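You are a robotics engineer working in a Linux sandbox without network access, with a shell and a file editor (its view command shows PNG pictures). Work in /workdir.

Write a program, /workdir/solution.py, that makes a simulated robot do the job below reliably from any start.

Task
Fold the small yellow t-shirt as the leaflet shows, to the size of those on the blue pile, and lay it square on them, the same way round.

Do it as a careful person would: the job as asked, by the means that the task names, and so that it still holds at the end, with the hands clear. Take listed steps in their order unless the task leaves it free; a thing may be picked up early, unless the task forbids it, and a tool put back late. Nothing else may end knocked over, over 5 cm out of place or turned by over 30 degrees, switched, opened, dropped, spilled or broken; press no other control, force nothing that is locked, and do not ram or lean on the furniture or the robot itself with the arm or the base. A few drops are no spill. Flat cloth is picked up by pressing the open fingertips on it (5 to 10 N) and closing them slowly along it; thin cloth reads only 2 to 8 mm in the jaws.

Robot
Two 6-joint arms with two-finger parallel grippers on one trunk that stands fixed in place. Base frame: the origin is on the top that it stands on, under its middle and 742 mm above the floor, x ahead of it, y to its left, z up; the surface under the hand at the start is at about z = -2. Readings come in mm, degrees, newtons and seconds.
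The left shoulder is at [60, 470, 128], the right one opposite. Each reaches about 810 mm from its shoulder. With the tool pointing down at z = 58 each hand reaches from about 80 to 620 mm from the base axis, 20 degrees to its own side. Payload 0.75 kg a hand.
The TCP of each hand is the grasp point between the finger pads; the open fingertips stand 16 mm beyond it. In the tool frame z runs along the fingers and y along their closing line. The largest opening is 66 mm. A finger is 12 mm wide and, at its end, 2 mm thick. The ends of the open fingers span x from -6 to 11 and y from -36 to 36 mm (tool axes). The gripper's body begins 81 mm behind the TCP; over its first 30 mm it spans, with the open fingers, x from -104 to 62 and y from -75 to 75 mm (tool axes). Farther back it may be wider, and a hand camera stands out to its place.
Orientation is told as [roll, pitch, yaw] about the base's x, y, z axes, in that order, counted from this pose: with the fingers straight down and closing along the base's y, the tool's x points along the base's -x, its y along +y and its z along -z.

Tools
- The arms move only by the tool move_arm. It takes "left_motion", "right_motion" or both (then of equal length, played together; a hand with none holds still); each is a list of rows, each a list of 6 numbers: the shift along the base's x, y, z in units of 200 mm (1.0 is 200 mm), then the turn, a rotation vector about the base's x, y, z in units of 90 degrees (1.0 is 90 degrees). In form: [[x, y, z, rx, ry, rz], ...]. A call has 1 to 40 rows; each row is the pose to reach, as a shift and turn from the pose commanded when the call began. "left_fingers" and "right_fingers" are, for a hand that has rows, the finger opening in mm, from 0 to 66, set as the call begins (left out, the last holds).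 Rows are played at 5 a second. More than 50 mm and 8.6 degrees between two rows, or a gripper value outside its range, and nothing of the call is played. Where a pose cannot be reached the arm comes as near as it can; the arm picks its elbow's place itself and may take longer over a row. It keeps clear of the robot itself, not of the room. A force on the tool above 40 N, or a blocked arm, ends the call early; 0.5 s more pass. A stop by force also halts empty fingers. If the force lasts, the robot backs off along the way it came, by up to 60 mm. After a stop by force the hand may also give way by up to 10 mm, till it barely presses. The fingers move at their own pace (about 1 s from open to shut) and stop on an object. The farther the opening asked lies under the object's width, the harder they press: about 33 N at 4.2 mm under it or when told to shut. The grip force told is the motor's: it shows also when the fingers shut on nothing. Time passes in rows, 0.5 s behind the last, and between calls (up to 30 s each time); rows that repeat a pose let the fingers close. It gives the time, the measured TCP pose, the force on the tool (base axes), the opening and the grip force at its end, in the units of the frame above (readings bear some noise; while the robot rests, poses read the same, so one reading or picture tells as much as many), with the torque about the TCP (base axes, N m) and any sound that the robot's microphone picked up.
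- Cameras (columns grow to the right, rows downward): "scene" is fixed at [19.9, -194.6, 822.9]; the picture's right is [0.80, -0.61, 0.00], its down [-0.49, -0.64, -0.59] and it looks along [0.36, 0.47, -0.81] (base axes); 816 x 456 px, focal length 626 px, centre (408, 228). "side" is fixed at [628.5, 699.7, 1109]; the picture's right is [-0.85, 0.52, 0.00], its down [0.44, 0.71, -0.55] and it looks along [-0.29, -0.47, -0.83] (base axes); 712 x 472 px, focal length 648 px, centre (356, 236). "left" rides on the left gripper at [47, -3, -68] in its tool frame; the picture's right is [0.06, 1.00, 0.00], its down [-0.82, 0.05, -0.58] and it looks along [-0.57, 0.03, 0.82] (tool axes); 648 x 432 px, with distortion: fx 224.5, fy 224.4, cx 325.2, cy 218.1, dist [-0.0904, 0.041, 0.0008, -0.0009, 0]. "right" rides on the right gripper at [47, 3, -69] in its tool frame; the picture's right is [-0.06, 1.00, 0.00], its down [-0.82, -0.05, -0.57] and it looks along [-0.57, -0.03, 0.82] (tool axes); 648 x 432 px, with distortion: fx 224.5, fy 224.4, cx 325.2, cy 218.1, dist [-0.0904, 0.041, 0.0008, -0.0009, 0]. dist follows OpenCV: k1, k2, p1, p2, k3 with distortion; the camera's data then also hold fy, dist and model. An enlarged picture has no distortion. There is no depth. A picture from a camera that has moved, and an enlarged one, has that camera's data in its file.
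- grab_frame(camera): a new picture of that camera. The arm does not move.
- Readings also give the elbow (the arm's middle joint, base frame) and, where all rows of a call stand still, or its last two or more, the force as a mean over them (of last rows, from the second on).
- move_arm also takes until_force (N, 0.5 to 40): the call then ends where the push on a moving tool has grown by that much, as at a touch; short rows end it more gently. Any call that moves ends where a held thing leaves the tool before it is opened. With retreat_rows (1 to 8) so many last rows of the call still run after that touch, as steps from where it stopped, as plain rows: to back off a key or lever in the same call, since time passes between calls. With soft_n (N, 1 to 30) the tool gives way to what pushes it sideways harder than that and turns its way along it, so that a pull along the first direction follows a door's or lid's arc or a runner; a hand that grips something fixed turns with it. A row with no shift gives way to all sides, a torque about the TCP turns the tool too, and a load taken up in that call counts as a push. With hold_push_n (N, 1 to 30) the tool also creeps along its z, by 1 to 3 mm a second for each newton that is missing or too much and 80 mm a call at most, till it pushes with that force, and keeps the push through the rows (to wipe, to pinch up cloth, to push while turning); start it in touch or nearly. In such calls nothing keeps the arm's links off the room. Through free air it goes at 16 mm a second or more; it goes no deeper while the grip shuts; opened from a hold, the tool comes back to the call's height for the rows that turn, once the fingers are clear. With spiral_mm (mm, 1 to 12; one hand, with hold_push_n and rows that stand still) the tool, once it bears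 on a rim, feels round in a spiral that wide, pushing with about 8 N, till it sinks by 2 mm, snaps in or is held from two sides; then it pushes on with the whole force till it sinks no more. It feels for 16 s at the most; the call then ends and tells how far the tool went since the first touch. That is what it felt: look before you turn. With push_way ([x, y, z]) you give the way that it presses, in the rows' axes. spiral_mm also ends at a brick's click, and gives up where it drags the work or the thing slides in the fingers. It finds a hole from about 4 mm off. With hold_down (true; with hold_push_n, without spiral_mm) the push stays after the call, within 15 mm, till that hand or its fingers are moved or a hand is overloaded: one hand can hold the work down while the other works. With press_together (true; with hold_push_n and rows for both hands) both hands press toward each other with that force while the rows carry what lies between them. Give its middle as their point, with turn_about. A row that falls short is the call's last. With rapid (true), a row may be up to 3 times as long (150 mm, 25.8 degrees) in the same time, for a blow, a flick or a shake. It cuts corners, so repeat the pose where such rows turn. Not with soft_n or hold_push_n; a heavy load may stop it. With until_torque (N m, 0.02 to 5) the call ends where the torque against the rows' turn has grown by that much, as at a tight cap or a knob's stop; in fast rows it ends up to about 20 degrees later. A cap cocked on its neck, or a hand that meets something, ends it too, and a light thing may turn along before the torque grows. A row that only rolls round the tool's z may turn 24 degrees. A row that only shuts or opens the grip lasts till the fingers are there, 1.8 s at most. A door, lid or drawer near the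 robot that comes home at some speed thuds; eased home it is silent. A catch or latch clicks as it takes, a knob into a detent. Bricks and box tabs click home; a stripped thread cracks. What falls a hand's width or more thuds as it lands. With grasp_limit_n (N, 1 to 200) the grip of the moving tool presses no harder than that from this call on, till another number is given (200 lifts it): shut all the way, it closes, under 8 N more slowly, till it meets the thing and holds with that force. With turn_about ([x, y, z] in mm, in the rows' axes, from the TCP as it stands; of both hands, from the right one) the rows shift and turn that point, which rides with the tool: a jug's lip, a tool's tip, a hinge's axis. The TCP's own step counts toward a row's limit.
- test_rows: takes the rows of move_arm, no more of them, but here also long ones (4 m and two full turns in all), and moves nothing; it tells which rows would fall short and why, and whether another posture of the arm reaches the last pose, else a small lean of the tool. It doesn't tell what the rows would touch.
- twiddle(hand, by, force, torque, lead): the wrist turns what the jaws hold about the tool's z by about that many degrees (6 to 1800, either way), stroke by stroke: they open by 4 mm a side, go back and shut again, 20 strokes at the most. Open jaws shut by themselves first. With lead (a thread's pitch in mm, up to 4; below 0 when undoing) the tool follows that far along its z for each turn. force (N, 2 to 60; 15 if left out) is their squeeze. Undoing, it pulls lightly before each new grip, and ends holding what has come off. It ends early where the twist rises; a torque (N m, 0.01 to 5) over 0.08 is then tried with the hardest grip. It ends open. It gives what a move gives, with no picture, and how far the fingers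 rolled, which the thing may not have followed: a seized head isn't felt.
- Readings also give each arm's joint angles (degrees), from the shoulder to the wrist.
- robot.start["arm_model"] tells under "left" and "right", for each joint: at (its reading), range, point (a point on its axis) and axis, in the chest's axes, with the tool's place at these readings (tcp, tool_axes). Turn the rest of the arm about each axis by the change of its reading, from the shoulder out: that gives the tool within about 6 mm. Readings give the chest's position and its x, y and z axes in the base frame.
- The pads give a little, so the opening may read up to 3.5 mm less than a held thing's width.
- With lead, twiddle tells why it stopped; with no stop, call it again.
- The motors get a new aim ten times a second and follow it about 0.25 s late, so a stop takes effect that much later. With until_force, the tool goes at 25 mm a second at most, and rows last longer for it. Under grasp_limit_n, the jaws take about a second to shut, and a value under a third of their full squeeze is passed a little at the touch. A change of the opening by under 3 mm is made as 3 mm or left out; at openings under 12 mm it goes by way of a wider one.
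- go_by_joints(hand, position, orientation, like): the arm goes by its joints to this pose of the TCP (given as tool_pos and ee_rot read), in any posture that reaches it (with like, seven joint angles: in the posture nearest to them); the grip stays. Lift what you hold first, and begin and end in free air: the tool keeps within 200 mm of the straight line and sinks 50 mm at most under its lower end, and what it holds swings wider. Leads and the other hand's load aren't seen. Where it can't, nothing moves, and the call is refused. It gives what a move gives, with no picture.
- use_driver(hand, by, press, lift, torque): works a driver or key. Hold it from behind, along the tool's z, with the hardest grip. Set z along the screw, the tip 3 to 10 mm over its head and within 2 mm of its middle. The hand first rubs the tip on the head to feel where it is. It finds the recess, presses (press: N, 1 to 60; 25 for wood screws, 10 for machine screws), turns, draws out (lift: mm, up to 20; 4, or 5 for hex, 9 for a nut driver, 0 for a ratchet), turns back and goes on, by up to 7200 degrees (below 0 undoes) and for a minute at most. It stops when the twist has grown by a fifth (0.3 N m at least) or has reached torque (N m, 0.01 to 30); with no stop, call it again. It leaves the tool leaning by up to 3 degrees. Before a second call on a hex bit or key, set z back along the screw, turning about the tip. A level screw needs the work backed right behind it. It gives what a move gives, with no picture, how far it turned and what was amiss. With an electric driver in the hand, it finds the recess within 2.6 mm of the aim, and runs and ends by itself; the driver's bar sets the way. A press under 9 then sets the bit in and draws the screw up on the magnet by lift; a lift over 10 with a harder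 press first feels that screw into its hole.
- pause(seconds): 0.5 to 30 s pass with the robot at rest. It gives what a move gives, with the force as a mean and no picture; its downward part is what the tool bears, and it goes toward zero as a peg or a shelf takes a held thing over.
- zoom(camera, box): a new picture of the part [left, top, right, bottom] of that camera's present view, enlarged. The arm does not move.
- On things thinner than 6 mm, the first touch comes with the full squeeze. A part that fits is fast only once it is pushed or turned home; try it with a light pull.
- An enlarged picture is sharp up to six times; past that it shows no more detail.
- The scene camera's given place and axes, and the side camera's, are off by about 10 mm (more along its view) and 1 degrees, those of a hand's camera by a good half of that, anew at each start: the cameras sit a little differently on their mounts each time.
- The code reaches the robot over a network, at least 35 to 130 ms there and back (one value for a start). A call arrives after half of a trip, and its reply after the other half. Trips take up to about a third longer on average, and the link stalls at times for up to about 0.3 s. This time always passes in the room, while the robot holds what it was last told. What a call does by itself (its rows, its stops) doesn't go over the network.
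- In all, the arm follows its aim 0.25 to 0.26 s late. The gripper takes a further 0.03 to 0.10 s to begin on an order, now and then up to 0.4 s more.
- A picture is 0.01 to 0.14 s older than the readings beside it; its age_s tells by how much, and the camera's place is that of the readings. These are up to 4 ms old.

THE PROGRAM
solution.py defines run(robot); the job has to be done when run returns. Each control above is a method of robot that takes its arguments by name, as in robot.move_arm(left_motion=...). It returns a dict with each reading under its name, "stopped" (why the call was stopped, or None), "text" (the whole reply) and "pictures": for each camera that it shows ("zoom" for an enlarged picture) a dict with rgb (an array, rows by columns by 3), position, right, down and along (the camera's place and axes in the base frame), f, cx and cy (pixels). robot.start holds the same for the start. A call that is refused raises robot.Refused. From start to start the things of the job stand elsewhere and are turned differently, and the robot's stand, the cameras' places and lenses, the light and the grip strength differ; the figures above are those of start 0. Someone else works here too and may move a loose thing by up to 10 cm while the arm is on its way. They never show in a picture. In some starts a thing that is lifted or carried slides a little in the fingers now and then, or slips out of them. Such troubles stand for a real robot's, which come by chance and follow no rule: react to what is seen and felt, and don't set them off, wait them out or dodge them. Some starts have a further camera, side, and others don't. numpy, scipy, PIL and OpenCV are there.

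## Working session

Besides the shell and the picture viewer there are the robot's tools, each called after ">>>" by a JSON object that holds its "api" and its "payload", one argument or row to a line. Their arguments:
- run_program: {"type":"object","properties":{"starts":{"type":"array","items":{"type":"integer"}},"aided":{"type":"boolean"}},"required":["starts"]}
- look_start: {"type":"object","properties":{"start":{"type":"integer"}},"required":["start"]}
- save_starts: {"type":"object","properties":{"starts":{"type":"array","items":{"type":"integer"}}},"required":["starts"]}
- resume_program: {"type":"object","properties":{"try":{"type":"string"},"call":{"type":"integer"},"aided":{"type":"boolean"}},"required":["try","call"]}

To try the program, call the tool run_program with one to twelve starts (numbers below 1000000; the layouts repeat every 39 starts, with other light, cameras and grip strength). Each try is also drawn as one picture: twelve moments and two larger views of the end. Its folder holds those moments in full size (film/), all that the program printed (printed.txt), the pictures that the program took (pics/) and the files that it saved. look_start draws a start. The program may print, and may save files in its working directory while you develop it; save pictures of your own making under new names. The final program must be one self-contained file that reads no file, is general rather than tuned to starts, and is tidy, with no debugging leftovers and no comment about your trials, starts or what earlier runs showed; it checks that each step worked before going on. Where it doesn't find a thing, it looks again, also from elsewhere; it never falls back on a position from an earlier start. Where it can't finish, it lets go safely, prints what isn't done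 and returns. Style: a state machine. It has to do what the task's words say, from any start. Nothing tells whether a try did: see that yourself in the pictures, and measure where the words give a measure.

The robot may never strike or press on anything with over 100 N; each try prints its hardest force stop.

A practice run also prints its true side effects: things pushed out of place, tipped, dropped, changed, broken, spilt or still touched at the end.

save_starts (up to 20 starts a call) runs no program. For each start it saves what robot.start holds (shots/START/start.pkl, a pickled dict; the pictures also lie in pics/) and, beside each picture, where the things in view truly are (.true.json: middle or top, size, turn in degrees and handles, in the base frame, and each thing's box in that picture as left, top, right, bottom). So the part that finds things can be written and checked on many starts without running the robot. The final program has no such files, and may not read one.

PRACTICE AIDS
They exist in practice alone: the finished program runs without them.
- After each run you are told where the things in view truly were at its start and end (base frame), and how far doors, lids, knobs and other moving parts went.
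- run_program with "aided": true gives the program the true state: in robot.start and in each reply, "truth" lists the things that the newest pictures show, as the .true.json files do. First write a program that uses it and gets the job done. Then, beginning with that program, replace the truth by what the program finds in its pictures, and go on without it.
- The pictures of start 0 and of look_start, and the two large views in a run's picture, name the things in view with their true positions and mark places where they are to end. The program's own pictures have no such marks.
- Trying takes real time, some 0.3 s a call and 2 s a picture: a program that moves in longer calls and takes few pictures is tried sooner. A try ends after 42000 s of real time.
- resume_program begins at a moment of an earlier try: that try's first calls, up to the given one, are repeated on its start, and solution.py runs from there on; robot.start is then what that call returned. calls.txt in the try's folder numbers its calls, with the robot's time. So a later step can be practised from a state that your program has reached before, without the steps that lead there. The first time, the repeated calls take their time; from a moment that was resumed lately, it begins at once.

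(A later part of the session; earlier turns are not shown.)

```bash
cd /workdir && cat src/70_hands.py src/60_cloth.py src/10_head.py
```

```text
# ---------------------------------------------------------------- what the hands can do

# The way of a hand that lets a fold go: share of the opening along the jaws, way onward, and rise.
UNCURLING = [(0.25, 0, 2), (0.5, 0, 4), (0.5, 3, 6), (0.5, 20, 22), (0.5, 25, 55)]


def parked(hand):
    return inverse(hand, np.array([280, SIDE[hand] * 420, 260.0]), tool_axes(-SIDE[hand] * 0.3))


def looking(hand, target, distance, yaw):
    """Joints with which the hand's camera has the target in the middle of its clear view."""
    for lean in sorted(np.arange(-30, 60, 3) * DEG, key=abs):
        axes = tool_axes(yaw, lean, azimuth(hand, target))
        q = inverse(hand, target - axes @ ([47, 0, -84] + distance * np.array([-0.14, 0, 0.99])), axes)
        if joint_room(q) > 0.08:
            return q
    raise NoWay("the camera cannot be brought there")


def give(hand, point):
    """How far the soft arm has to aim beyond a surface to press on it with about 8 N."""
    return norm(point[:2] - SHOULDER[hand][:2]) / 48


def between(first, last, count):
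    return np.linspace(first, last, count + 1)[1:]


class Hands:
    """Travels, looks, pinches cloth, carries it and lets it go."""

    def __init__(self, robot):
        self.arms, self.planner = Arms(robot), Planner()
        self.holding, self.level, self.fingers, self.white = set(), {}, {}, {}

    def joints(self):
        return {hand: self.arms.joints(hand) for hand in HANDS}

    def tips(self, hand):
        return self.arms.pose(hand)[0]

    def ridge(self, hand):
        """The bearing of the ridge of cloth between the jaws."""
        return bearing(self.arms.aim(hand)[1][:, 1]) - np.pi / 2

    def go(self, paths, fingers=None, **options):
        """Plays joint paths; returns whether they ended at the force asked for."""
        fault = self.arms.play(paths, fingers, **options)
        if fault and ("until_force" not in options or "left the tool" in fault or "reach" in fault):
            raise Trouble(fault)
        for hand in self.holding:
            if self.arms.opening(hand) < 0.5:
                raise Trouble("the %s hand holds nothing" % hand)
        return bool(fault)

    def nudge(self, shifts, fingers=None, **options):
        return self.go({hand: [shifted(hand, self.arms.joints(hand), shift)]
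                        for hand, shift in shifts.items()}, fingers, **options)

    def travel(self, ways, fingers=None):
        """Takes empty hands through free air to the first joints of their ways, and on along these."""
        start = self.joints()
        paths = self.planner.free_way(start, {**start, **{hand: way[0] for hand, way in ways.items()}})
        self.go({hand: [*paths[hand][1:], *way[1:]] for hand, way in ways.items()}, fingers, step=90)
        for hand in ways:
            self.arms.hangs_free(hand)

    def plan_on(self, ways):
        now = self.joints()
        return self.planner.plan(ways, now, {hand: now[hand] for hand in HANDS if hand not in ways})[0]

    def plan_anew(self, ways, opening):
        return self.planner.plan(ways, {}, {hand: parked(hand) for hand in HANDS if hand not in ways}, opening)

    def view(self, hand):
        view = self.arms.view(hand)
        view.clear, view.white = ~grown(self.fingers[hand], 4), self.white[hand]
        return view

    def hover(self, postures, opening):
        """Brings hands above these postures, parks an idle one, and gives what each lags by."""
        ways = {hand: [parked(hand)] * 2 for hand in HANDS if hand not in self.holding}
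        ways.update({hand: [shifted(hand, q, height * UP) for height in (80, 35)] for hand, q in postures.items()})
        self.travel(ways, dict.fromkeys(postures, opening))
        return {hand: (forward(hand, q)[0] - self.tips(hand)) * [1, 1, 0] for hand, q in postures.items()}

    def press(self, postures, opening):
        """Sets the open fingertips down at these postures till they press with 5 N or a little more."""
        lag = self.hover(postures, opening)
        depth = {hand: give(hand, self.tips(hand)) for hand in postures}
        self.go({hand: [shifted(hand, q, lag[hand] + z * UP) for z in (18, 9, 4, 5 - depth[hand])]
                 for hand, q in postures.items()})
        for _ in range(16):
            light = [hand for hand in postures if self.arms.force(hand)[2] < 5]
            if not light:
                return
            self.nudge({hand: -0.4 * depth[hand] * UP for hand in light})
        raise Trouble("the fingers feel nothing under them")

    def pinch(self, paths, opening, inward):
        """Pinches up cloth at the beginning of the paths, or farther inward; gives the rest of the paths."""
        empty = list(paths)
        for deeper in (0, 11, 24):
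            self.press({hand: shifted(hand, paths[hand][0], at_height(deeper * inward[hand], 0.0))
                        for hand in empty}, opening)
            if self.arms.play({hand: [self.arms.joints(hand)] for hand in empty}, 0, hold_push_n=5):
                self.nudge(dict.fromkeys(empty, 0), 0)
            else:
                for hand in empty:
                    self.arms.pressed(hand, give(hand, self.tips(hand)))
            self.holding |= {hand for hand in empty if self.arms.opening(hand) >= 0.7}
            empty = [hand for hand in empty if hand not in self.holding]
            if not empty:
                return {hand: path[1:] for hand, path in paths.items()}
            self.nudge(dict.fromkeys(empty, 45 * UP))
        self.nudge(dict.fromkeys(paths, 15 * UP))
        self.let_go(paths)
        raise Trouble("the pinch caught nothing")

    def drag(self, paths, opening):
        """Presses the fingertips on the cloth and keeps them pressed along the paths."""
        self.press({hand: path[0] for hand, path in paths.items()}, opening)
        beyond = {hand: self.arms.aim(hand)[0] - forward(hand, path[0])[0] for hand, path in paths.items()}
        self.go({hand: [shifted(hand, q, beyond[hand]) for q in path[1:]] for hand, path in paths.items()},
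                step=14, hold_push_n=2)
        for hand in paths:
            self.arms.pressed(hand, 0.6 * give(hand, self.tips(hand)))
        self.nudge(dict.fromkeys(paths, 70 * UP))

    def settle(self, goals, rounds=2):
        """Makes up for what the soft arms have fallen short of these places by."""
        for _ in range(rounds):
            misses = {hand: (goal - self.tips(hand)) * [1, 1, 0.6] for hand, goal in goals.items()}
            misses = {hand: miss for hand, miss in misses.items() if norm(miss) > 8 / rounds}
            if misses:
                self.nudge(misses)

    def let_go(self, hands, opening=30.0):
        self.holding -= set(hands)
        self.nudge(dict.fromkeys(hands, 0), opening)
        self.go({hand: [shifted(hand, self.arms.joints(hand), rise * UP - 6 * self.arms.aim(hand)[1][:, 2])
                        for rise in (15, 60)] for hand in hands})

    def jaws_toward(self, hand, way):
        jaws = self.arms.aim(hand)[1][:, 1]
        return np.sign(jaws[:2] @ way) * jaws

    def keep_one_finger(self, hands, opening, way):
        """Changes the opening and moves that way by half as much, so that one finger stays where it presses."""
        change = max(abs(opening - self.arms.opening(hand)) for hand in hands)
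        self.go({hand: [shifted(hand, self.arms.joints(hand), share * change / 2 * self.jaws_toward(hand, way))
                        for share in between(0.25, 1, round(change / 20))] for hand in hands}, opening)

    def let_uncurl(self, hands, opening, away):
        """Opens with one finger going up and the other away, so that the doubled edge can spring straight."""
        self.holding -= set(hands)
        self.nudge(dict.fromkeys(hands, 0), 16)
        paths, widths = {}, {}
        for hand in hands:
            now, jaws = self.arms.joints(hand), self.jaws_toward(hand, away)
            wanted = min(6, self.planner.clearance(hand, body(hand, now, 32)) - 1)
            for widths[hand], room in ((opening, 1), (32, 1), (32, 0.5), (32, 0.25), (32, 0)):
                paths[hand] = [shifted(hand, now, at_height(room * (part * jaws[:2] + on * away), part * abs(jaws[2]) + rise))
                               for part, on, rise in np.multiply(UNCURLING, [widths[hand], 1, 1])]
                if self.planner.clearance(hand, body(hand, np.array(paths[hand]), widths[hand])).min() > wanted:
                    break
        if self.arms.play(paths, widths):
            self.nudge(dict.fromkeys(hands, 50 * UP))

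    def middle(self):
        return (self.tips("left") + self.tips("right"))[:2] / 2

    def gap(self):
        return norm((self.tips("left") - self.tips("right"))[:2])

    def draw_apart(self, postures):
        """Goes toward these postures till the cloth between the hands is taut."""
        for _ in range(3):
            if not self.go({hand: [q] for hand, q in postures.items()}, step=12, until_force=5.5):
                return
            apart = unit(self.tips("left") - self.tips("right"))
            self.nudge({hand: SIDE[hand] * 6 * apart for hand in HANDS})
            if (self.arms.force("right") - self.arms.force("left")) @ apart > 9:
                return



# ---------------------------------------------------------------- the shirt's shape

# The flat shirt in its own frame: u runs from the hem to the collar, v across from the middle.
HALF_HEM, SHIRT_LENGTH = 155.0, 425.0
HALF_BODY = np.array([(0, HALF_HEM), (375, HALF_HEM), (SHIRT_LENGTH, 50)])
HALF_STRIP = np.array([(0, 90), (408, 90), (SHIRT_LENGTH, 50)])
HALF_COLLAR = np.array([(415, 0), (416, 18), (427, 50), (412, 76)])
SLEEVE = np.array([(245, HALF_HEM), (243, 205), (318, 252), (375, HALF_HEM)])


class Frame:
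    """A place and a direction on the table."""

    def __init__(self, origin, angle):
        self.origin, self.angle = np.array(origin, float), angle
        self.along, self.across = heading(angle), normal(heading(angle))

    def place(self, local):
        return self.origin + np.asarray(local, float) @ [self.along, self.across]

    def local(self, xy):
        return (np.asarray(xy)[..., :2] - self.origin) @ np.transpose([self.along, self.across])


def along_polyline(corners, step):
    corners = np.asarray(corners, float)
    return np.concatenate([np.linspace(a, b, 1 + int(norm(a - b) / step), endpoint=False)
                           for a, b in zip(corners, corners[1:])])


def both_sides(half):
    half = np.atleast_2d(half)
    return np.r_[half, half * [1, -1]]


class Outline:
    """What a thing covers of the table."""

    def __init__(self, grid, mask):
        self.grid, self.mask = grid, mask
        self.points = grid.xy[mask]
        self.area = len(self.points) * grid.cell ** 2
        inside, outside = (cv2.distanceTransform(np.uint8(part), cv2.DIST_L2, 5) for part in (mask, ~mask))
        self.field = cv2.GaussianBlur(inside - outside - (mask - 0.5), (0, 0), 1) * grid.cell
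        contour = max(cv2.findContours(np.uint8(mask), cv2.RETR_EXTERNAL, cv2.CHAIN_APPROX_NONE)[0], key=len)
        self.rim = grid.place(contour[:, 0])
        self.bends = grid.place(cv2.approxPolyDP(contour, 7 / grid.cell, True)[:, 0])

    def core(self):
        return np.average(self.points, 0, self.field[self.mask] ** 4)

    def depth(self, xy):
        """How far inside the outline these places lie."""
        return self.grid.sample(self.field, xy)

    def inward(self, tip, reach=40):
        """The way into the cloth from a place on its rim, and the share of the cloth around that place."""
        near = self.points[norm(self.points - tip) < reach]
        return unit(near.mean(0) - tip), len(near) * self.grid.cell ** 2 / (np.pi * reach ** 2)

    def farthest(self, way, around, reach):
        near = self.rim[norm(self.rim - around) < max(reach, norm(self.rim - around).min() + 5)]
        return near[np.argmax(near @ way)]

    def inside(self, near, inset):
        """The place this far inside the rim, where the rim is nearest."""
        edge = self.rim[norm(self.rim - near).argmin()]
        return edge + inset * self.inward(edge, 20)[0]

    def tips(self):
        """The outline's corners, each with the share of cloth around it."""
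        shares = [self.inward(bend)[1] for bend in self.bends]
        return [(bend, share) for bend, share in zip(self.bends, shares) if share < 0.43]

    def fit(self, frame, rim, stiffness=10.0):
        """Moves the frame so that these points of its own, a little sheared or widened, lie on the rim.

        Gives the frame and the points' depths.
        """
        def misfit(x):
            bent = rim + np.outer(rim[:, 1], x[3:]) / HALF_HEM
            return np.r_[self.depth(Frame(frame.origin + x[:2], frame.angle + x[2] / 200).place(bent)),
                         np.tile(x[3:], 20) * stiffness / 10]
        x = least_squares(misfit, np.zeros(5), loss="cauchy", f_scale=3, max_nfev=30).x
        return Frame(frame.origin + x[:2], frame.angle + x[2] / 200), misfit(x)[:len(rim)]


def find_hem(cloth):
    """The frame of the straight end that looks most like the hem, and how well it does (0 to 1)."""
    sides = [along_polyline([(5, side * HALF_HEM), (125, side * HALF_HEM)], 10) for side in (1, -1)]
    end = along_polyline([(0, 5 - HALF_HEM), (0, HALF_HEM)], 10)
    best = (None, 0.0)
    for (a, _), (b, _) in itertools.permutations(cloth.tips(), 2):
        frame = Frame((a + b) / 2, bearing(normal(b - a)))
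        if not 250 < norm(a - b) < 345 or cloth.depth(frame.place((80, 0))) < 30:
            continue
        frame, depths = cloth.fit(frame, np.concatenate([*sides, end]), 1.0)
        parts = np.split(np.exp(-(depths / 10) ** 2), [len(sides[0]), 2 * len(sides[0])])
        u, v = frame.local(cloth.rim).T
        beyond = np.maximum(-u, abs(v) - HALF_HEM)[u < 125].max(initial=0)
        likeness = np.prod([part.mean() for part in parts]) ** (1 / 3) * np.exp(-(beyond / 55) ** 4)
        best = max(best, (frame, likeness), key=lambda found: found[1])
    return best


def find_neck(cloth, hem):
    """How far to the side of the hem's frame the collar's notch lies, and how well the outline fits it (0 to 1)."""
    rim = both_sides(along_polyline(HALF_COLLAR, 7))
    tried = np.array(list(itertools.product(range(-30, 21, 2), range(-40, 41, 2), np.linspace(-0.2, 0.2, 9))))[:, None]
    points = rim + tried[..., :2] + tried[..., 2:] * np.outer(rim[:, 1], (1, 0))
    likeness = np.exp(-(cloth.depth(hem.place(points)) / 3) ** 2).mean(1)
    return tried[likeness.argmax(), 0, 1], likeness.max()


# A folded thing: the frame at the middle of its square end, its size, and how far its outline is off square.
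Block = namedtuple("Block", "frame length width bulge dent")


def middle_of(block):
    return block.frame.place((block.length / 2, 0))


def corners_of(block):
    return block.frame.place([(u, side * block.width / 2) for u in (0, block.length) for side in (1, -1)])


def fit_block(outline, angle):
    """Measures a folded shirt whose collar points about that way."""
    frame = Frame(outline.points.mean(0), angle)
    for _ in range(4):
        u, v = frame.local(outline.rim).T
        band = (u > u.min() + 25) & (u < u.max() - 45) & (abs(v) > 40)
        sides = [band & (v * sign > 0) for sign in (1, -1)]
        if min(side.sum() for side in sides) < 10:
            raise Trouble("it has no straight sides")
        slope = np.mean([theilslopes(v[side][::3], u[side][::3])[0] for side in sides])
        frame = Frame(frame.origin, frame.angle + slope)
    left, right = (np.median(v[side]) for side in sides)
    foot = (u < 0) & (v < left - 20) & (v > right + 20)
    if not foot.any():
        raise Trouble("it has no straight end")
    end = np.median(u[foot])
    beyond = np.maximum.reduce([v - left, right - v, end - u])
    return Block(Frame(frame.place((end, (left + right) / 2)), frame.angle), u.max() - end, left - right,
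                 beyond.max(), -beyond[band | foot].min())

"""Folds the yellow t-shirt as the leaflet shows and lays it on the blue pile.

Lengths are in mm and in the base frame, angles in radians unless a name says otherwise.
A pose is a pair (point between the fingertips, tool axes as columns).
"""
import contextlib
import itertools
from collections import namedtuple

import cv2
import numpy as np
from scipy import ndimage
from scipy.optimize import least_squares
from scipy.spatial.transform import Rotation
from scipy.stats import theilslopes

HANDS = ("left", "right")
OTHER = {"left": "right", "right": "left"}
SIDE = {"left": 1.0, "right": -1.0}
UP = np.array([0.0, 0.0, 1.0])
DEG = np.pi / 180


# ---------------------------------------------------------------- small geometry

def norm(v):
    return np.linalg.norm(v, axis=-1)


def unit(v):
    v = np.asarray(v, float)
    return v / (norm(v)[..., None] + 1e-12)


def heading(angle):
    return np.array([np.cos(angle), np.sin(angle)])


def bearing(v):
    return np.arctan2(v[1], v[0])


def normal(v):
    return np.array([-v[1], v[0]])


def wrap(angle):
    return (angle + np.pi) % (2 * np.pi) - np.pi


def at_height(xy, z):
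    xy = np.asarray(xy, float)[..., :2]
    return np.concatenate([xy, np.broadcast_to(z, xy.shape[:-1])[..., None]], -1)


def turn(vector):
    return Rotation.from_rotvec(vector).as_matrix()


def turn_between(first, second):
    return Rotation.from_matrix(second @ np.swapaxes(first, -1, -2)).as_rotvec()
```

```bash
cd /workdir && cat src/65_room.py src/75_places.py src/50_arms.py
```

```text
# ---------------------------------------------------------------- the other things on the table

MAP = Grid((-180, -520), (600, 560), 1.5)
CARD_LEAN, CARD_HALF_WIDTH, CARD_HEIGHT = 28 * DEG, 210.0, 265.0


def middle_of_drawings(views, frame, table):
    """Where along the leaflet's foot its row of yellow drawings has its middle."""
    across, up = np.meshgrid(np.arange(-550, 550, 2.0), np.arange(160, 260, 2.0))
    face = at_height(frame.place(np.stack([up * np.sin(CARD_LEAN), across], -1)), table + up * np.cos(CARD_LEAN))
    yellow, seen = 0, 0
    for view in views:
        image, clear = view.colours_at(face)
        yellow, seen = yellow + (is_yellow(image) & clear), seen + clear
    drawn = across[0, (yellow > 0.5 * seen + 0.6).sum(0) > 2]
    return (drawn[0] + drawn[-1]) / 2 if len(drawn) and abs(np.ptp(drawn) - 378) < 35 else np.inf


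def find_leaflet(views, points, table):
    """The frame at the middle of the leaflet's foot, pointing to its back, from points on its print."""
    height = points[:, 2] - table
    points = points[(height > 12) & (height < CARD_HEIGHT) & (points[:, 0] > 250) & (norm(points) < 900)]
    setback, high = (points[:, 2] - table) * np.tan(CARD_LEAN), points[:, 2] > table + 60
    if high.sum() < 30:
        return None
    votes = []
    for angle in np.arange(-50, 50) * DEG:
        feet = np.sort((points[:, :2] @ heading(angle) - setback)[high])
        counts = np.searchsorted(feet, feet + 12) - np.arange(len(feet))
        votes.append((counts.max(), angle, feet[counts.argmax()] + 6))
    _, angle, foot = max(votes)
    frame = Frame(foot * heading(angle), angle)
    u, v = frame.local(points).T
    middle = middle_of_drawings(views, frame, table) - 10
    on_card = (abs(u - setback) < 10) & (abs(v - middle) < CARD_HALF_WIDTH)
    if on_card.sum() < 50 or np.ptp(points[on_card, 2]) < 80:
        return None
    slope, shift = np.polyfit(v[on_card], (u - setback)[on_card], 1)
    return Frame(frame.place((shift + slope * middle, middle)), angle - slope)


def leaflet_box(frame, table):
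    axes = spin(2, frame.angle) @ spin(1, CARD_LEAN)
    return Box(at_height(frame.origin, table) + axes @ [60, 0, 150], axes, (60, CARD_HALF_WIDTH + 10, 155))


def find_pile(views, z, before=None):
    """The pile's top as a block, from views that have the whole of it between them."""
    blue, seen = 0, 0
    for view in views:
        image, clear = view.colours(MAP, z)
        blue, seen = blue + (is_blue(image) & clear), seen + clear
    mask = ndimage.binary_fill_holes(largest_part(grown(grown(grown(blue > 0.7 * seen, 2), -5), 3)))
    if not 25000 < mask.sum() * MAP.cell ** 2 < 70000:
        return None
    outline = Outline(MAP, mask)
    corners = cv2.boxPoints(cv2.minAreaRect(np.float32(outline.rim)))
    frame = Frame(corners.mean(0), bearing(max(np.diff(corners, axis=0), key=norm)))
    if before:
        return fit_block(outline, frame.angle + np.pi * (frame.along @ before.frame.along < 0))
    u, v = frame.local(outline.points).T
    shade = np.log(mosaic(views, MAP, z)[..., 2] + 0.02)
    lines = abs(cv2.GaussianBlur(shade, (0, 0), 1.5) - cv2.GaussianBlur(shade, (0, 0), 4))[mask]

    def collar_signs(depth):
        """The collar's end has sloping shoulders, and the collar's seams show near it."""
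        return np.log(lines[(depth > 18) & (depth < 60) & (abs(v) < 50)].mean()) - 2 * np.log((depth < 16).sum())

    turned = collar_signs(u - u.min()) > collar_signs(u.max() - u)
    return fit_block(outline, frame.angle + np.pi * turned)


def with_rim(pile):
    """The pile with the rounded rim that lies around its top."""
    return pile._replace(frame=Frame(pile.frame.place((-2.5, 0)), pile.frame.angle), length=pile.length + 5, width=pile.width + 5)


def height_of(block, points):
    """The height of a folded thing's top, from the points in space that lie on it."""
    u, v = block.frame.local(points).T
    on_top = (u > 15) & (u < block.length - 25) & (abs(v) < block.width / 2 - 15) & (abs(points[:, 2] - 50) < 50)
    return np.median(points[on_top, 2]) if on_top.sum() >= 5 else None


def pile_under(view, pile, z):
    """Where the pile has got to under the shirt, from what still shows of its rim."""
    image, clear = view.colours(MAP, z)
    shirt = convex(largest_part(grown(is_yellow(image) & clear, -1)))
    rim = Outline(MAP, largest_part(grown(grown(shirt | is_blue(image) & clear, 3), -3))).rim[::3]
    shows = Outline(MAP, shirt).depth(rim) < -5

    def moved(x):
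        return Frame(Frame(middle_of(pile) + x[:2], pile.frame.angle + x[2] / 100).place((-pile.length / 2, 0)),
                     pile.frame.angle + x[2] / 100)

    def misfit(x):
        u, v = moved(x).local(rim).T
        depth = np.minimum.reduce([u, pile.width / 2 - abs(v), pile.length - 0.35 * abs(abs(v) - 48) - u])
        return np.r_[np.where(shows, depth, np.maximum(depth, 0)), np.tile(x / 8, 200)]

    return pile._replace(frame=moved(least_squares(misfit, np.zeros(3), loss="soft_l1", f_scale=3).x))


def find_collar(image, block):
    """How far from a folded shirt's middle the dark arcs of its collar lie."""
    shade = np.log(image[..., 0] + 0.02)
    dark = np.clip(cv2.GaussianBlur(shade, (0, 0), 3) - cv2.GaussianBlur(shade, (0, 0), 0.8), -0.04, 0.04) / 0.04
    dark *= grown(is_yellow(image), -2)
    tried = np.array(list(itertools.product(range(-14, 15, 2), range(-44, 45, 2), range(36, 57, 5), range(42, 59, 4))))
    arc = heading(np.linspace(115, 245, 21) * DEG).T
    plainness = np.mean([MAP.sample(dark, block.frame.place(tried[:, None, :2] + (block.length, 0)
                                                            + (tried[:, None, 2:] - band) * arc))
                         for band in (0, 11)], (0, 2))
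    return tried[plainness.argmax(), 1]


def convex(mask):
    if not mask.any():
        raise Trouble("the shirt is not found")
    return MAP.fill(cv2.convexHull(np.float32(MAP.xy[mask]))[:, 0])


def pile_box(pile, top):
    return Box(at_height(middle_of(pile), top - 50), spin(2, pile.frame.angle), (pile.length / 2 + 3, pile.width / 2 + 5, 50))


def find_far_edge(views, table):
    """The frame, pointing outward, on the straight line ahead across which the colour changes most."""
    grid = Grid((200, -420), (680, 420), 3.0)
    image = mosaic(views, grid, table)
    bare = ~grown(is_yellow(image) | is_blue(image) | (image.sum(-1) < 0.1), 4)
    xy, colours, steps = grid.xy[bare], np.log(image[bare] + 0.02), []
    colours += 3 * (colours - colours.mean(1, keepdims=True))
    for angle in np.arange(-25, 26) * DEG:
        strips = np.clip((xy @ heading(angle) - 340) / 3, 0, 90).astype(int)
        means = np.array([np.bincount(strips, channel, 91) for channel in colours.T]) / (np.bincount(strips, None, 91) + 1)
        step = norm((means[:, 5:-1] - means[:, 1:-5]).T)
        steps.append((step.max(), angle, 350 + 3 * step.argmax()))
    _, angle, distance = max(steps)
    return Frame(distance * heading(angle), angle)



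# ---------------------------------------------------------------- where there is room for the shirt

# A place for the shirt: the frame at the middle of the edge that the hands hold, pointing into the
# cloth, the sign of v on the left hand's side, and how awkward the place is.
Place = namedtuple("Place", "frame left cost")

# What a step needs of the table, in the shirt's frame: points that have to lie free, points that had
# better lie free, pairs of points that the two hands pinch at once, how far from a shoulder the two may
# be, the hands' room around them, how far ahead of the robot's mast they have to be, and pairs of
# points where the hands let go.
Need = namedtuple("Need", "body loose pairs far room ahead ends", defaults=((610, 610), 36, 20, ()))
ROOM = Grid((-200, -700), (700, 700), 4.0)


def covering(half, side=None):
    """Points on and within this half of a rim, on one side or on both."""
    rim = along_polyline([(half[0][0], 0), *half, (half[-1][0], 0)], 25)
    points = np.concatenate([rim, *(rim[::2] * [1, share] for share in (0.15, 0.45, 0.72))])
    return points * [1, side] if side else both_sides(points)


def need_of_side(side, other_folded):
    body = np.r_[covering(HALF_BODY, side), covering(HALF_STRIP if other_folded else HALF_BODY, -side)]
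    sleeve = along_polyline(SLEEVE, 25) * [1, side]
    if other_folded:
        return Need(body, sleeve, [np.array([(28, 147), (335, 225)]) * [1, side]], (580, 665))
    return Need(body, both_sides(sleeve), [np.array([(28, 147), (335, 200)]) * [1, side]])


NEED_OF_HEM = Need(covering(HALF_STRIP), HALF_STRIP, [both_sides((9, 64))],
                   room=42, ahead=30, ends=[both_sides((380, 68))])
NEED_OF_PACKET = Need(covering(np.maximum(HALF_STRIP, [205, 0])), HALF_STRIP[1:], [both_sides((400, 64))],
                      room=70, ahead=105)


def free_room(boxes, table):
    """For each cell of the room's map, how far it is from where the boxes stand on the table."""
    points = at_height(ROOM.xy, table + 6)
    distance = np.minimum.reduce([box_distance(box, points) for box in boxes])
    return np.maximum(distance, 0) - ROOM.cell * ndimage.distance_transform_edt(distance <= 0)


def short_of(margin, field, points):
    """By how much the room falls short of the margin at the worst point of each set."""
    cells = np.clip((points - ROOM.low) / ROOM.cell + 0.5, 0, np.subtract(ROOM.shape, 1)).astype(int)
    return np.maximum(0, margin - field[cells[..., 0], cells[..., 1]].min(-1))


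def stretch(pairs, near, far):
    """How far pairs of points, for the left and the right hand, lie outside this range from the shoulders."""
    reach = norm(pairs - [SHOULDER[hand][:2] for hand in HANDS])
    return (np.maximum(0, near - reach) + np.maximum(0, reach - far) / 2).sum(-1)


class Places:
    """Weighs the ways in which the shirt could lie on the table."""

    def __init__(self, planner, far_edge):
        plates = [box for box in ROBOT_PARTS if box.half[2] < 20]
        self.robot = np.minimum(free_room([box for box in ROBOT_PARTS if box.half[2] >= 20], planner.table),
                                ROOM.xy[..., 0] + 80)
        self.leaflet, self.pile = (free_room([planner.things[name]], planner.table) for name in ("leaflet", "pile"))
        self.hard = np.minimum(self.robot, self.leaflet)
        self.tall = np.minimum(self.hard, self.pile)
        self.low = np.minimum(free_room(plates, planner.table), -far_edge.local(ROOM.xy)[..., 0])

    def awkward(self, need, origins, angle):
        """How badly the need is met with the shirt's frame at each of these origins."""
        body, loose, *pairs = (origins[:, None] + Frame((0, 0), angle).place(points)
                               for points in (need.body, need.loose, *need.pairs))
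        cost = ((short_of(15, self.robot, body) / 14) ** 2 + (short_of(18, self.leaflet, body) / 14) ** 2
                + (short_of(20, self.pile, body) / 11) ** 2 + (short_of(10, self.tall, loose) / 25) ** 2
                + (short_of(0, self.low, body) / 50) ** 2)
        for pair in pairs:
            cost += ((short_of(30, self.tall, pair) / 12) ** 2 + (short_of(need.room, self.hard, pair) / 12) ** 2
                     + (short_of(35, self.low, pair) / 20) ** 2 + (short_of(need.ahead, ROOM.xy[..., 0], pair) / 20) ** 2
                     + (np.minimum(*(stretch(pair[:, ::k], 240, need.far[::k]) for k in (1, -1))) / 28) ** 2)
        for pair in (origins[:, None] + Frame((0, 0), angle).place(points) for points in need.ends):
            cost += (np.minimum(stretch(pair, 230, 620), stretch(pair[:, ::-1], 230, 620)) / 28) ** 2
        return cost

    def best(self, need, held, track, track_room, angles):
        """Places from good to bad to lay the shirt at, holding it high at one point and low along a track."""
        places, origins = [], Grid((0, -280), (530, 290), 12.0).xy.reshape(-1, 2)
        for angle in angles * DEG:
            turned, cost = Frame((0, 0), angle), self.awkward(need, origins, angle)
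            for left in [left for left in (1, -1) if left * turned.across[1] > -0.01]:
                high, *lows = (origins[:, None] + turned.place(both_sides(point)[::left]) for point in (held, *track))
                total = (cost + 0.5 * turned.across[0] ** 2 + (origins[:, 1] / 700) ** 2
                         + (stretch(high, 220, 620) / 35) ** 2 + np.max([
                             (stretch(low, 185, 680) / 12) ** 2 + (short_of(35, self.low, low) / 20) ** 2
                             + (short_of(30, self.tall, low) / 30) ** 2 + (short_of(track_room, self.hard, low) / 8) ** 2
                             for low in lows], 0))
                places.append(Place(Frame(origins[total.argmin()], angle), left, total.min()))
        return sorted(places, key=lambda place: place.cost)

    def for_rope(self):
        body = covering([(-100, 235), (0, 270), (100, 235)])
        return self.best(Need(body, body[:1], [both_sides((u, 235)) for u in (-40, 40)]),
                         (0, 0), [(0, 235)], 36, np.arange(0, 360, 7.5))

    def for_spread(self, collar_far):
        """The free edge comes to lie on the side where the hem is wanted, with some room for the yoke."""
        loose = both_sides([(0, 255), (65, 210), (-45, 150), (-65, 100), (-85, 50), (-85, 0)])
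        return self.best(Need(covering([(-15, 180), (320, 170)]), loose, [both_sides((270, 148))]),
                         (300, 235), [(5, 235), (45, 235), (85, 235)], 70, np.arange(-45, 46, 5) + 180 * collar_far)

    def for_flat(self, collar_far, pile_left):
        need = need_of_side(1 if collar_far == pile_left else -1, False)
        return self.best(need._replace(pairs=[*need.pairs, both_sides((8, 145))]), (SHIRT_LENGTH, 145), [(8, 145)], 0,
                         np.arange(-30, 31, 5) + 180 * (not collar_far))

    def better(self, frame, need, worth):
        """The frame to draw the shirt to for the next step, or None if that gains less than it is worth."""
        shifts = Grid((-160, -240), (161, 241), 8.0).xy.reshape(-1, 2)
        middle, cloth = need.body.mean(0), np.r_[need.body, need.loose]
        rubbing = short_of(8, self.tall, frame.place(cloth))
        best = (self.awkward(need, frame.origin[None], frame.angle)[0] - worth, None)
        for twist in np.arange(-30, 31, 5) * DEG:
            turned = Frame(frame.place(middle), frame.angle + twist)
            half_way = shifts[:, None] / 2 + Frame(turned.origin, frame.angle + twist / 2).place(cloth - middle)
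            origins = turned.place(-middle) + shifts
            cost = (self.awkward(need, origins, turned.angle) + norm(shifts) / 200 + abs(twist)
                    + (np.maximum(0, abs(twist) - norm(shifts) / 300) / 0.08) ** 2
                    + (max(0, abs(turned.along[1]) - 0.45) / 0.15) ** 2
                    + (np.maximum(0, short_of(8, self.tall, half_way) - rubbing) / 8) ** 2)
            best = min(best, (cost.min(), Frame(origins[cost.argmin()], turned.angle)), key=lambda found: found[0])
        return best[1]

# ---------------------------------------------------------------- moving the arms

def in_rows(paths, step, swing):
    """Poses along the hands' joint paths of equal length, no farther apart than step and swing."""
    rows = {hand: [] for hand in paths}
    for k in range(1, max(map(len, paths.values()))):
        for count in itertools.count(2):
            parts = {hand: forward(hand, np.linspace(path[k - 1], path[k], count))
                     for hand, path in paths.items()}
            if all(norm(np.diff(points, axis=0)).max() <= step
                   and norm(turn_between(axes[:-1], axes[1:])).max() <= swing
                   for points, axes in parts.values()):
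                break
        for hand, (points, axes) in parts.items():
            rows[hand] += zip(points[1:], axes[1:])
    return rows


class Arms:
    """Moves the hands to true poses, allowing for the offsets of the joints' readings."""

    def __init__(self, robot):
        self.robot, self.reply = robot, robot.start
        self.errors = {hand: np.zeros(len(ERROR_SPREAD)) for hand in HANDS}
        self.command = {hand: read_pose(self.reply, hand) for hand in HANDS}
        self.doubt = dict.fromkeys(HANDS, 0.2)

    def joints(self, hand):
        return inverse(hand, *self.command[hand]) + self.errors[hand][:6]

    def aim(self, hand):
        return forward(hand, self.joints(hand))

    def pose(self, hand):
        return forward(hand, inverse(hand, *read_pose(self.reply, hand)) + self.errors[hand][:6])

    def force(self, hand):
        return np.array(self.reply[hand + "_ft_force"])

    def opening(self, hand):
        return self.reply[hand + "_gripper_width"]

    def as_read(self, hand, q):
        """The readings that go with these joints, with the wrist kept off its stops."""
        offsets = self.errors[hand][:6]
        return (shifted(hand, q, 0.0, offsets) if (abs(q - offsets)[3:] > WRIST_STOPS).any() else q) - offsets

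    def play(self, paths, fingers=None, step=45.0, **options):
        """Plays a joint path for each hand named; returns None, or why it ended early."""
        rapid = step > 48
        paths = {hand: np.array([inverse(hand, *self.command[hand]), *(self.as_read(hand, q) for q in path)])
                 for hand, path in paths.items()}
        rows = in_rows(paths, step, (20 if rapid else 8.3) * DEG)
        if rapid:
            options["rapid"] = True
        for hand in rows:
            width = fingers.get(hand) if isinstance(fingers, dict) else fingers
            if width is not None:
                options[hand + "_fingers"] = float(width)
        for begin in range(0, max(map(len, rows.values())), 40):
            for hand, path in rows.items():
                point, axes = self.command[hand]
                options[hand + "_motion"] = [
                    np.r_[(p - point - TCP_TO_TIP * (a - axes)[:, 2]) / 200,
                          turn_between(axes, a) / (90 * DEG)].tolist()
                    for p, a in path[begin:begin + 40]]
            self.reply = self.robot.move_arm(**options)
            fault, short = self.reply["stopped"], "out of reach" in self.reply["text"]
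            for hand, path in rows.items():
                wanted, reached = path[:begin + 40][-1], read_pose(self.reply, hand)
                astray = norm(reached[0] - wanted[0]) > (30 if short else 50)
                self.command[hand] = wanted
                if short or astray or self.reply["stopped"]:
                    self.command[hand], self.doubt[hand] = reached, 2.0
                if astray:
                    fault = fault or "the %s hand did not get there" % hand
            if fault:
                return fault
        return None

    def pressed(self, hand, depth):
        """After the hand has crept to a force: its command lies about this far beyond where it stands."""
        point, axes = self.command[hand]
        beyond = (point - read_pose(self.reply, hand)[0]) @ axes[:, 2]
        self.command[hand] = point + (depth - beyond) * axes[:, 2], axes
        self.doubt[hand] += 0.8

    def hangs_free(self, hand):
        """In free air the hand stands about where its command is, which tells how far that has crept."""
        point, axes = self.command[hand]
        self.doubt[hand] = share = self.doubt[hand] / (1 + self.doubt[hand])
        self.command[hand] = point + share * (read_pose(self.reply, hand)[0] - point), axes

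    def view(self, hand):
        view = View(hand, self.robot.grab_frame(camera=hand)["pictures"][hand], self.reply)
        view.correct(self.errors[hand])
        return view
```

```bash
cd /workdir && diff src_023/80_job.py src/80_job.py; ls; ls exp; cat exp/e14.py exp/par.py exp/devjob.py | head -250
```

```text
8c8
< MOST_ROUNDS, MOST_FAILURES, MOST_LAYINGS = 45, 7, 4
---
> MOST_ROUNDS, MOST_FAILURES, MOST_LAYINGS = 55, 7, 4
24,25c24,25
< # fold's way, and how much sooner the hand has to stop if they close across it.
< Move = namedtuple("Move", "start end strict shortening", defaults=(3.0, 0.0))
---
> # fold's way, and whether it takes a sleeve.
> Move = namedtuple("Move", "start end strict sleeve", defaults=(3.0, False))
79a80,82
>     def steps_since(self, *states):
>         return list(itertools.takewhile(lambda step: step not in states, reversed(self.steps)))
> 
105c108
<         if len(points) < 50:
---
>         if len(points) < 50 or max(abs(errors[hand] / ERROR_SPREAD).max() for hand in HANDS) > 8:
292,295c295,299
<         if likeness < 0.77 or cloth.area < 85000:
<             if likeness > 0.62 and self.stitches_show() and self.steps[-3:].count(self.lay_by_hem) < 2:
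<                 return self.lay_by_hem
<             return self.spread_by_ends if self.far_pairs() else self.string_out
---
>         if cloth.area < 85000 and likeness > 0.55 and self.steps[-1] == self.spread_by_ends and not self.failures:
>             return self.lay_by_hem
>         if cloth.area < 85000 or likeness < 0.75:
>             tried = self.steps_since(self.string_out, self.turn_over, self.fold_side).count(self.spread_by_ends)
>             return self.spread_by_ends if self.far_pairs() and tried < 3 else self.string_out
303,311d306
<     def stitches_show(self):
<         """Whether a darker line runs inside the edge taken for the hem."""
<         cloth = self.sight.cloth
<         u, v = self.hem.local(cloth.points).T
<         depth = np.where((u < 45) & (abs(v) < 120), cloth.field[cloth.mask], 0)
<         green = self.sight.image[cloth.mask][:, 1]
<         shade = np.log([np.median(np.r_[green[abs(depth - inset) < 1.5], 0] + 0.02) for inset in range(6, 28, 2)])
<         return ((shade[:-6] + shade[6:]) / 2 - shade[3:-3]).max() > 0.04
< 
338c333
<     def crowded(self, point):
---
>     def crowded(self, point, wanted=22):
341c336
<         return min(200.0, 5 * max(0.0, 22 - room))
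---
>         return min(200.0, 5 * max(0.0, wanted - room))
368c363,364
<         end = at_height(place.frame.place((0, (too_far + 265) * side)), 40)
---
>         end = at_height(min((place.frame.place((0, v * side)) for v in np.linspace(too_far + 265, 200, 12)),
>                             key=lambda point: self.crowded(point, 50) // 50), 40)
502c498,501
<         """Folds the cloth that way by the first of these sets of moves that is in reach."""
---
>         """Folds the cloth that way by the first of these sets of moves that is in reach.
> 
>         A sleeve comes farther with an outstretched arm and with a thick pinch, so the hand then stops sooner.
>         """
509c508,509
<             sooner = 2 * (miss @ way) + move.shortening * (heading(ridge) @ way) ** 2
---
>             reach, thickness = norm(move.start - SHOULDER[hand][:2]), min(self.arms.opening(hand), 5)
>             sooner = 2 * (miss @ way) + move.sleeve * (0.13 * (reach - 450) + 9 * (thickness - 3))
562,563c562,566
<         on_table = self.far_edge.local(frame.place((SHIRT_LENGTH, 0)))[0] < 25
<         return aside if likeness > 0.72 and on_table else None
---
>         return aside if likeness > 0.72 and self.overhang() < 25 else None
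> 
>     def overhang(self):
>         """How far the collar reaches beyond the table's edge."""
>         return self.far_edge.local(self.hem.place((SHIRT_LENGTH, 0)))[0]
567d569
<         neck = self.neck(self.hem)
569c571
<             return 0.0, 0.85 * (neck or 0.0)
---
>             return 0.0, self.neck(self.hem) or 0.0
572,574c574,575
<         low, high = (side * np.clip((side * v)[abs(u - at) < 15].max(initial=0) - half, -25, 25)
<                      for at, half in ((50, 82), (335, 87)))
<         return low, high if neck is None else (high + neck) / 2
---
>         return [side * np.clip((side * v)[abs(u - at) < 15].max(initial=0) - self.pile.width / 2 + less, -25, 25)
>                 for at, less in ((50, 6), (335, 3))]
583c584
<         def mirrored(point, middle, outward, slack):
---
>         def over(point, middle, upward, share):
585c586
<             return point, hem.place((u + outward, 2 * middle + side * (self.pile.width + slack) - v))
---
>             return point, hem.place((u + upward, middle + side * share * self.pile.width - (v - middle) / 2))
587,588c588,589
<         corner = Move(*mirrored(cloth.inside(hem.place((28, side * HALF_HEM)), 8), low, -4, 31), strict=20)
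<         cuffs = [Move(*mirrored(point, high, 10, 40), shortening=66)
---
>         corner = Move(*over(cloth.inside(hem.place((28, side * HALF_HEM)), 8), low, -4, 0.76 + 0.04 * hem.along[0]), strict=20)
>         cuffs = [Move(*over(point, high, 10, 0.63), sleeve=True)
627c628,631
<         """Takes the hem up to the collar, so far that the packet gets the pile's length."""
---
>         """Takes the hem up to the collar, so far that the packet gets the pile's length.
> 
>         The shirt slips toward the lifted hem, unless its collar hangs over the table's edge.
>         """
632c636,637
<         half, far = np.clip(np.ptp(at_hem) / 2 - 16, 58, 68), np.clip(u.max(), 424, 436) - self.HEM_SHORT
---
>         half, slip = np.clip(np.ptp(at_hem) / 2 - 16, 58, 68), 25 * (self.overhang() < 0)
>         far = np.clip(u.max(), 424, 436) + 368 - slip - 2 * self.pile.length
646c651
<         return self.carry_to_pile if self.off_size(10, -9) < 18 + self.rounds / 4 else self.assess
---
>         return self.carry_to_pile if self.off_size(13, -9) < 17 + self.rounds / 6 else self.assess
649c654
<         packet, pile = self.packet, self.pile
---
>         packet, pile = self.packet, with_rim(self.pile)
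664c669,670
<         begin, end = frame.place((0.3 * hang, off)), pile.place((self.TOUCH, -off))
---
>         touch, lie = np.array([-21, 7 * np.sign(pile.local((0, 0))[1]) - off]), np.array([hang, -off])
>         begin, end = frame.place((0.3 * hang, off)), pile.place(touch)
670,672c676,677
<             u = self.TOUCH + (hang + self.BEYOND - self.TOUCH) * share
<             z = top + hang - 5 - (hang - 5 - self.END) * share ** 1.25
<             stops.append(abreast(pile.place((u, -off)), last, gap, z, ridges, 3.0, -0.6 * pile.along))
---
>             z = top + hang - 5 - (hang - 43) * share ** 1.25
>             stops.append(abreast(pile.place(touch + share * (lie - touch)), last, gap, z, ridges, 3.0, -0.6 * pile.along))
683,684c688
<         past_hem = max(52, 2 * packet.length - 401)
<         opening = min(past_hem, OPEN)
---
>         past_hem = np.clip(2 * packet.length - 390, OPEN, 95)
690c694
<             grips = {hand: Stop(at_height(frame.place(place + (opening / 2, 0)), hands.level[hand] + 4),
---
>             grips = {hand: Stop(at_height(frame.place(place + (OPEN / 2, 0)), hands.level[hand] + 4),
695c699
<                                    opening)[0]
---
>                                    OPEN)[0]
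698c702
<         paths = hands.pinch(paths, opening, dict.fromkeys(HANDS, -frame.along))
---
>         paths = hands.pinch(paths, OPEN, dict.fromkeys(HANDS, -frame.along))
700c704
<             hands.tips(hand) + opening / 2 * hands.jaws_toward(hand, -frame.along) for hand in HANDS]))
---
>             hands.tips(hand) + OPEN / 2 * hands.jaws_toward(hand, -frame.along) for hand in HANDS]))
706d709
<             self.snap()
716c719
<         pile, packet = self.pile, fit_block(self.sight.cloth, self.pile.frame.angle)
---
>         pile, packet = with_rim(self.pile), fit_block(self.sight.cloth, self.pile.frame.angle)
734,736d736
<     def steps_since(self, state):
<         return list(itertools.takewhile(lambda step: step != state, reversed(self.steps)))
< 
757,759c757,761
<         hands, frame = self.hands, self.packet.frame
<         paths = first_possible(lambda across: self.share_out([across], lambda hand, v: [self.on_packet((12, v), 0.0)], 36),
<                                (0, 30, -30, 55, -55))
---
>         hands, frame, pile = self.hands, self.packet.frame, with_rim(self.pile)
>         short = pile.frame.local(frame.origin)[0]
>         paths = first_possible(
>             lambda across: self.share_out([across], lambda hand, v: [self.on_packet((max(12, 14 - short), v), 0.0)], 36),
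>             (0, 30, -30, 55, -55))
762,763c764
<         end = min((self.pile.length - self.packet.length) / 2, self.pile.frame.local(frame.origin)[0])
<         shift = self.pile.frame.place((end, 0)) - frame.origin
---
>         shift = pile.frame.place((min((pile.length - self.packet.length) / 2, short), 0)) - frame.origin
chain.py
crop.py
dev.py
ed.py
exp
fake.py
fin.py
fk.sh
folds.py
geo.py
hems.py
looksel.py
mk.sh
mont.py
om.py
ov.py
pick.py
pics
replay.py
rounds.py
rowm.py
rows.py
runs
sh.sh
shots
solution.py
src
src_014
src_016
src_017
src_018
src_019
src_020
src_021
src_022
src_023
src_024
st.py
start0
summ.py
tr.py
v
zo.py
b1.py
ba.py
ba2.py
ba3.py
base.py
body.pkl
c1.py
common.py
data.py
devjob.py
devjob0.py
devtail.py
e1.py
e10.py
e11.py
e12.py
e12t.py
e13.py
e14.py
e2.py
e3.py
e4.py
e5.py
e6.py
e7.py
e8.py
e9.py
f1.py
f2.py
fing.py
first.py
fit.py
h3.pkl
h5.py
hemd.py
hemd2.py
hemd3.py
j5.py
k1.py
l1.py
l2.py
l3.py
l4.py
lag.py
lag2.py
laid.pkl
laid.py
lay.py
lf.py
lf2.py
looks.pkl
n1.py
n2.py
n3.py
necks.pkl
off.py
par.py
r1.py
r2.py
r3.py
r4.py
rest.py
sag.py
sph.py
st1.py
t1.py
t2.py
t3.py
t4.py
t5.py
t6.py
t7.py
t8.py
class Dev(Par):
    CAP=600
    def assess(s):
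        if s.arms.reply['time']>s.CAP: s.look(); return s.finish
        return Par.assess(s)
    def check_pile(s):
        n=Par.check_pile(s); t=s.arms.reply['time']
        if n in(s.finish,s.take_off): return s.take_off if t<s.CAP-110 else s.finish
        return n


class Par(Job):
    STEREO=False
    def snap(s):
        note('  tools',*[(np.int_(100*s.arms.pose(h)[1][:,2]),np.int_(100*s.arms.pose(h)[1][:,1])) for h in HANDS]); note('  on pile',[np.int_([*s.pile.frame.local(s.hands.tips(h)),s.hands.tips(h)[2]-s.pile_top]) for h in HANDS])
    def blk(s,name,b,ref=None,*more):
        note('BLOCK',name,np.int_(b.frame.origin if ref is None else ref.local(b.frame.origin)),round(wrap(b.frame.angle-(ref.angle if ref else 0))/DEG,1),np.int_(b[1:]),*more)
    def profile(s,name,frame,us):
        u,v=frame.local(s.sight.cloth.rim).T
        note('NOTE',name,*[np.int_([f(v[abs(u-x)<6],initial=0) for x in us]) for f in (np.max,np.min)],np.int_([u.min(),u.max()]),'neck',s.neck(frame))
    def find_folded(s):
        try: return Job.find_folded(s)
        finally: s.profile('side %s'%np.int_(s.folded),s.hem,(10,60,130,200,270,330,380))
    def make_way(s,*a):
        f=s.hem; r=Job.make_way(s,*a); g=s.hem
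        if r: note('NOTE slide',np.int_(f.origin),round(f.angle/DEG),'to',np.int_(g.origin),round(g.angle/DEG))
        return r
    def check_packet(s):
        n=Job.check_packet(s); s.blk('packet',s.packet,None,n.__name__); return n
    def look_at_pile(s):
        Job.look_at_pile(s); note('NOTE pile',*s.blue(),np.int_(s.pile[1:]))
    def blue(s):
        return np.int_([*middle_of(s.pile),s.pile.frame.angle/DEG]),*[np.int_([*t['centre'][:2],t['yaw']+90]) for t in sorted(getattr(s.robot,'truth',[]),key=lambda t:-t['centre'][2]) if 'blue' in t['name']]
    def check_pile(s):
        try: n=Job.check_pile(s)
        finally: s.show(s.sight.image)
        s.blk('laid',s.packet,s.pile.frame,'collar',find_collar(s.sight.image,s.packet),*s.blue(),[round(t['top_z']-s.pile_top) for t in s.robot.truth if 'yellow' in t['name']],n.__name__)
        if s.STEREO and n in(s.finish,s.take_off): s.stereo()
        return n
    def stereo(s):
        m=at_height(middle_of(s.pile),s.pile_top+20); h='left' if m[1]>0 else 'right'; k=0
        g=s.sight.views[0].hand
        with contextlib.suppress(Trouble):
            for d in (at_height(-45*s.pile.frame.along,-110.),at_height(90*s.pile.frame.along,0.)):
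                q=shifted(g,s.arms.joints(g),d)
                if s.planner.clearance(g,body(g,q,OPEN))>12: s.hands.go({g:[q]}); s.hands.view(g); note('  stereo near')
        for hand,lean,to,yaw in [(OTHER[h],55,0,180)]:
            az=azimuth(hand,m); A=tool_axes(az+yaw*DEG,lean*DEG,az+to*DEG)
            for A in (A,A@spin(2,np.pi)):
                q=inverse(hand,m-A@([47,0,-84]+270*np.array([-0.14,0,0.99])),A)
                if joint_room(q)>0.03 and s.planner.clearance(hand,body(hand,q,OPEN))>15:
                    with contextlib.suppress(Trouble):
                        s.hands.travel({hand:[q],OTHER[hand]:[parked(OTHER[hand])]},OPEN); s.hands.view(hand); note('  stereo',hand,lean); break

class DevLog(Dev):
    def show(s,im):
        n=s.robot.n; cv2.imwrite(f'o{n:03d}.png',np.uint8(np.clip(im[::-1,::-1,::-1]*210,0,255))[30:470,40:-60]); keep(f'o{n:03d}',(s.robot.shirt(),np.float16(im)))
    def look(s,*a):
        c=Dev.look(s,*a); s.show(s.sight.image); return c
    def choose_places(s):
        Dev.choose_places(s); note('places',{k:(v[0].frame.origin,round(v[0].frame.angle/DEG),round(v[0].cost,1)) for k,v in s.places.items()},'level',s.hands.level,'pile',s.pile.frame.place((s.pile.length/2,0)),round(s.pile.frame.angle/DEG),np.array([*s.pile[1:],s.pile_top]),'leaflet',s.leaflet and (s.leaflet.origin,round(s.leaflet.angle/DEG)))
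        keep('cal',(s.arms.errors,s.hands.white,s.hands.fingers,None))
    def assess(s):
        n=Dev.assess(s); h,l=find_hem(s.sight.cloth); note('ROUND',s.rounds,'area',int(s.sight.cloth.area),'like',round(l,2),'len',h and h.local(s.sight.cloth.rim).max(0),'print',h and s.print_shows(),'->',n.__name__); return n
    def recover(s,state,t):
        note('TROUBLE',state.__name__,t,_tb.format_exc().split('\n')[3:-2:2] if isinstance(t,NoWay) else ''); return Dev.recover(s,state,t)
def run(robot): DevLog(robot).run()
```

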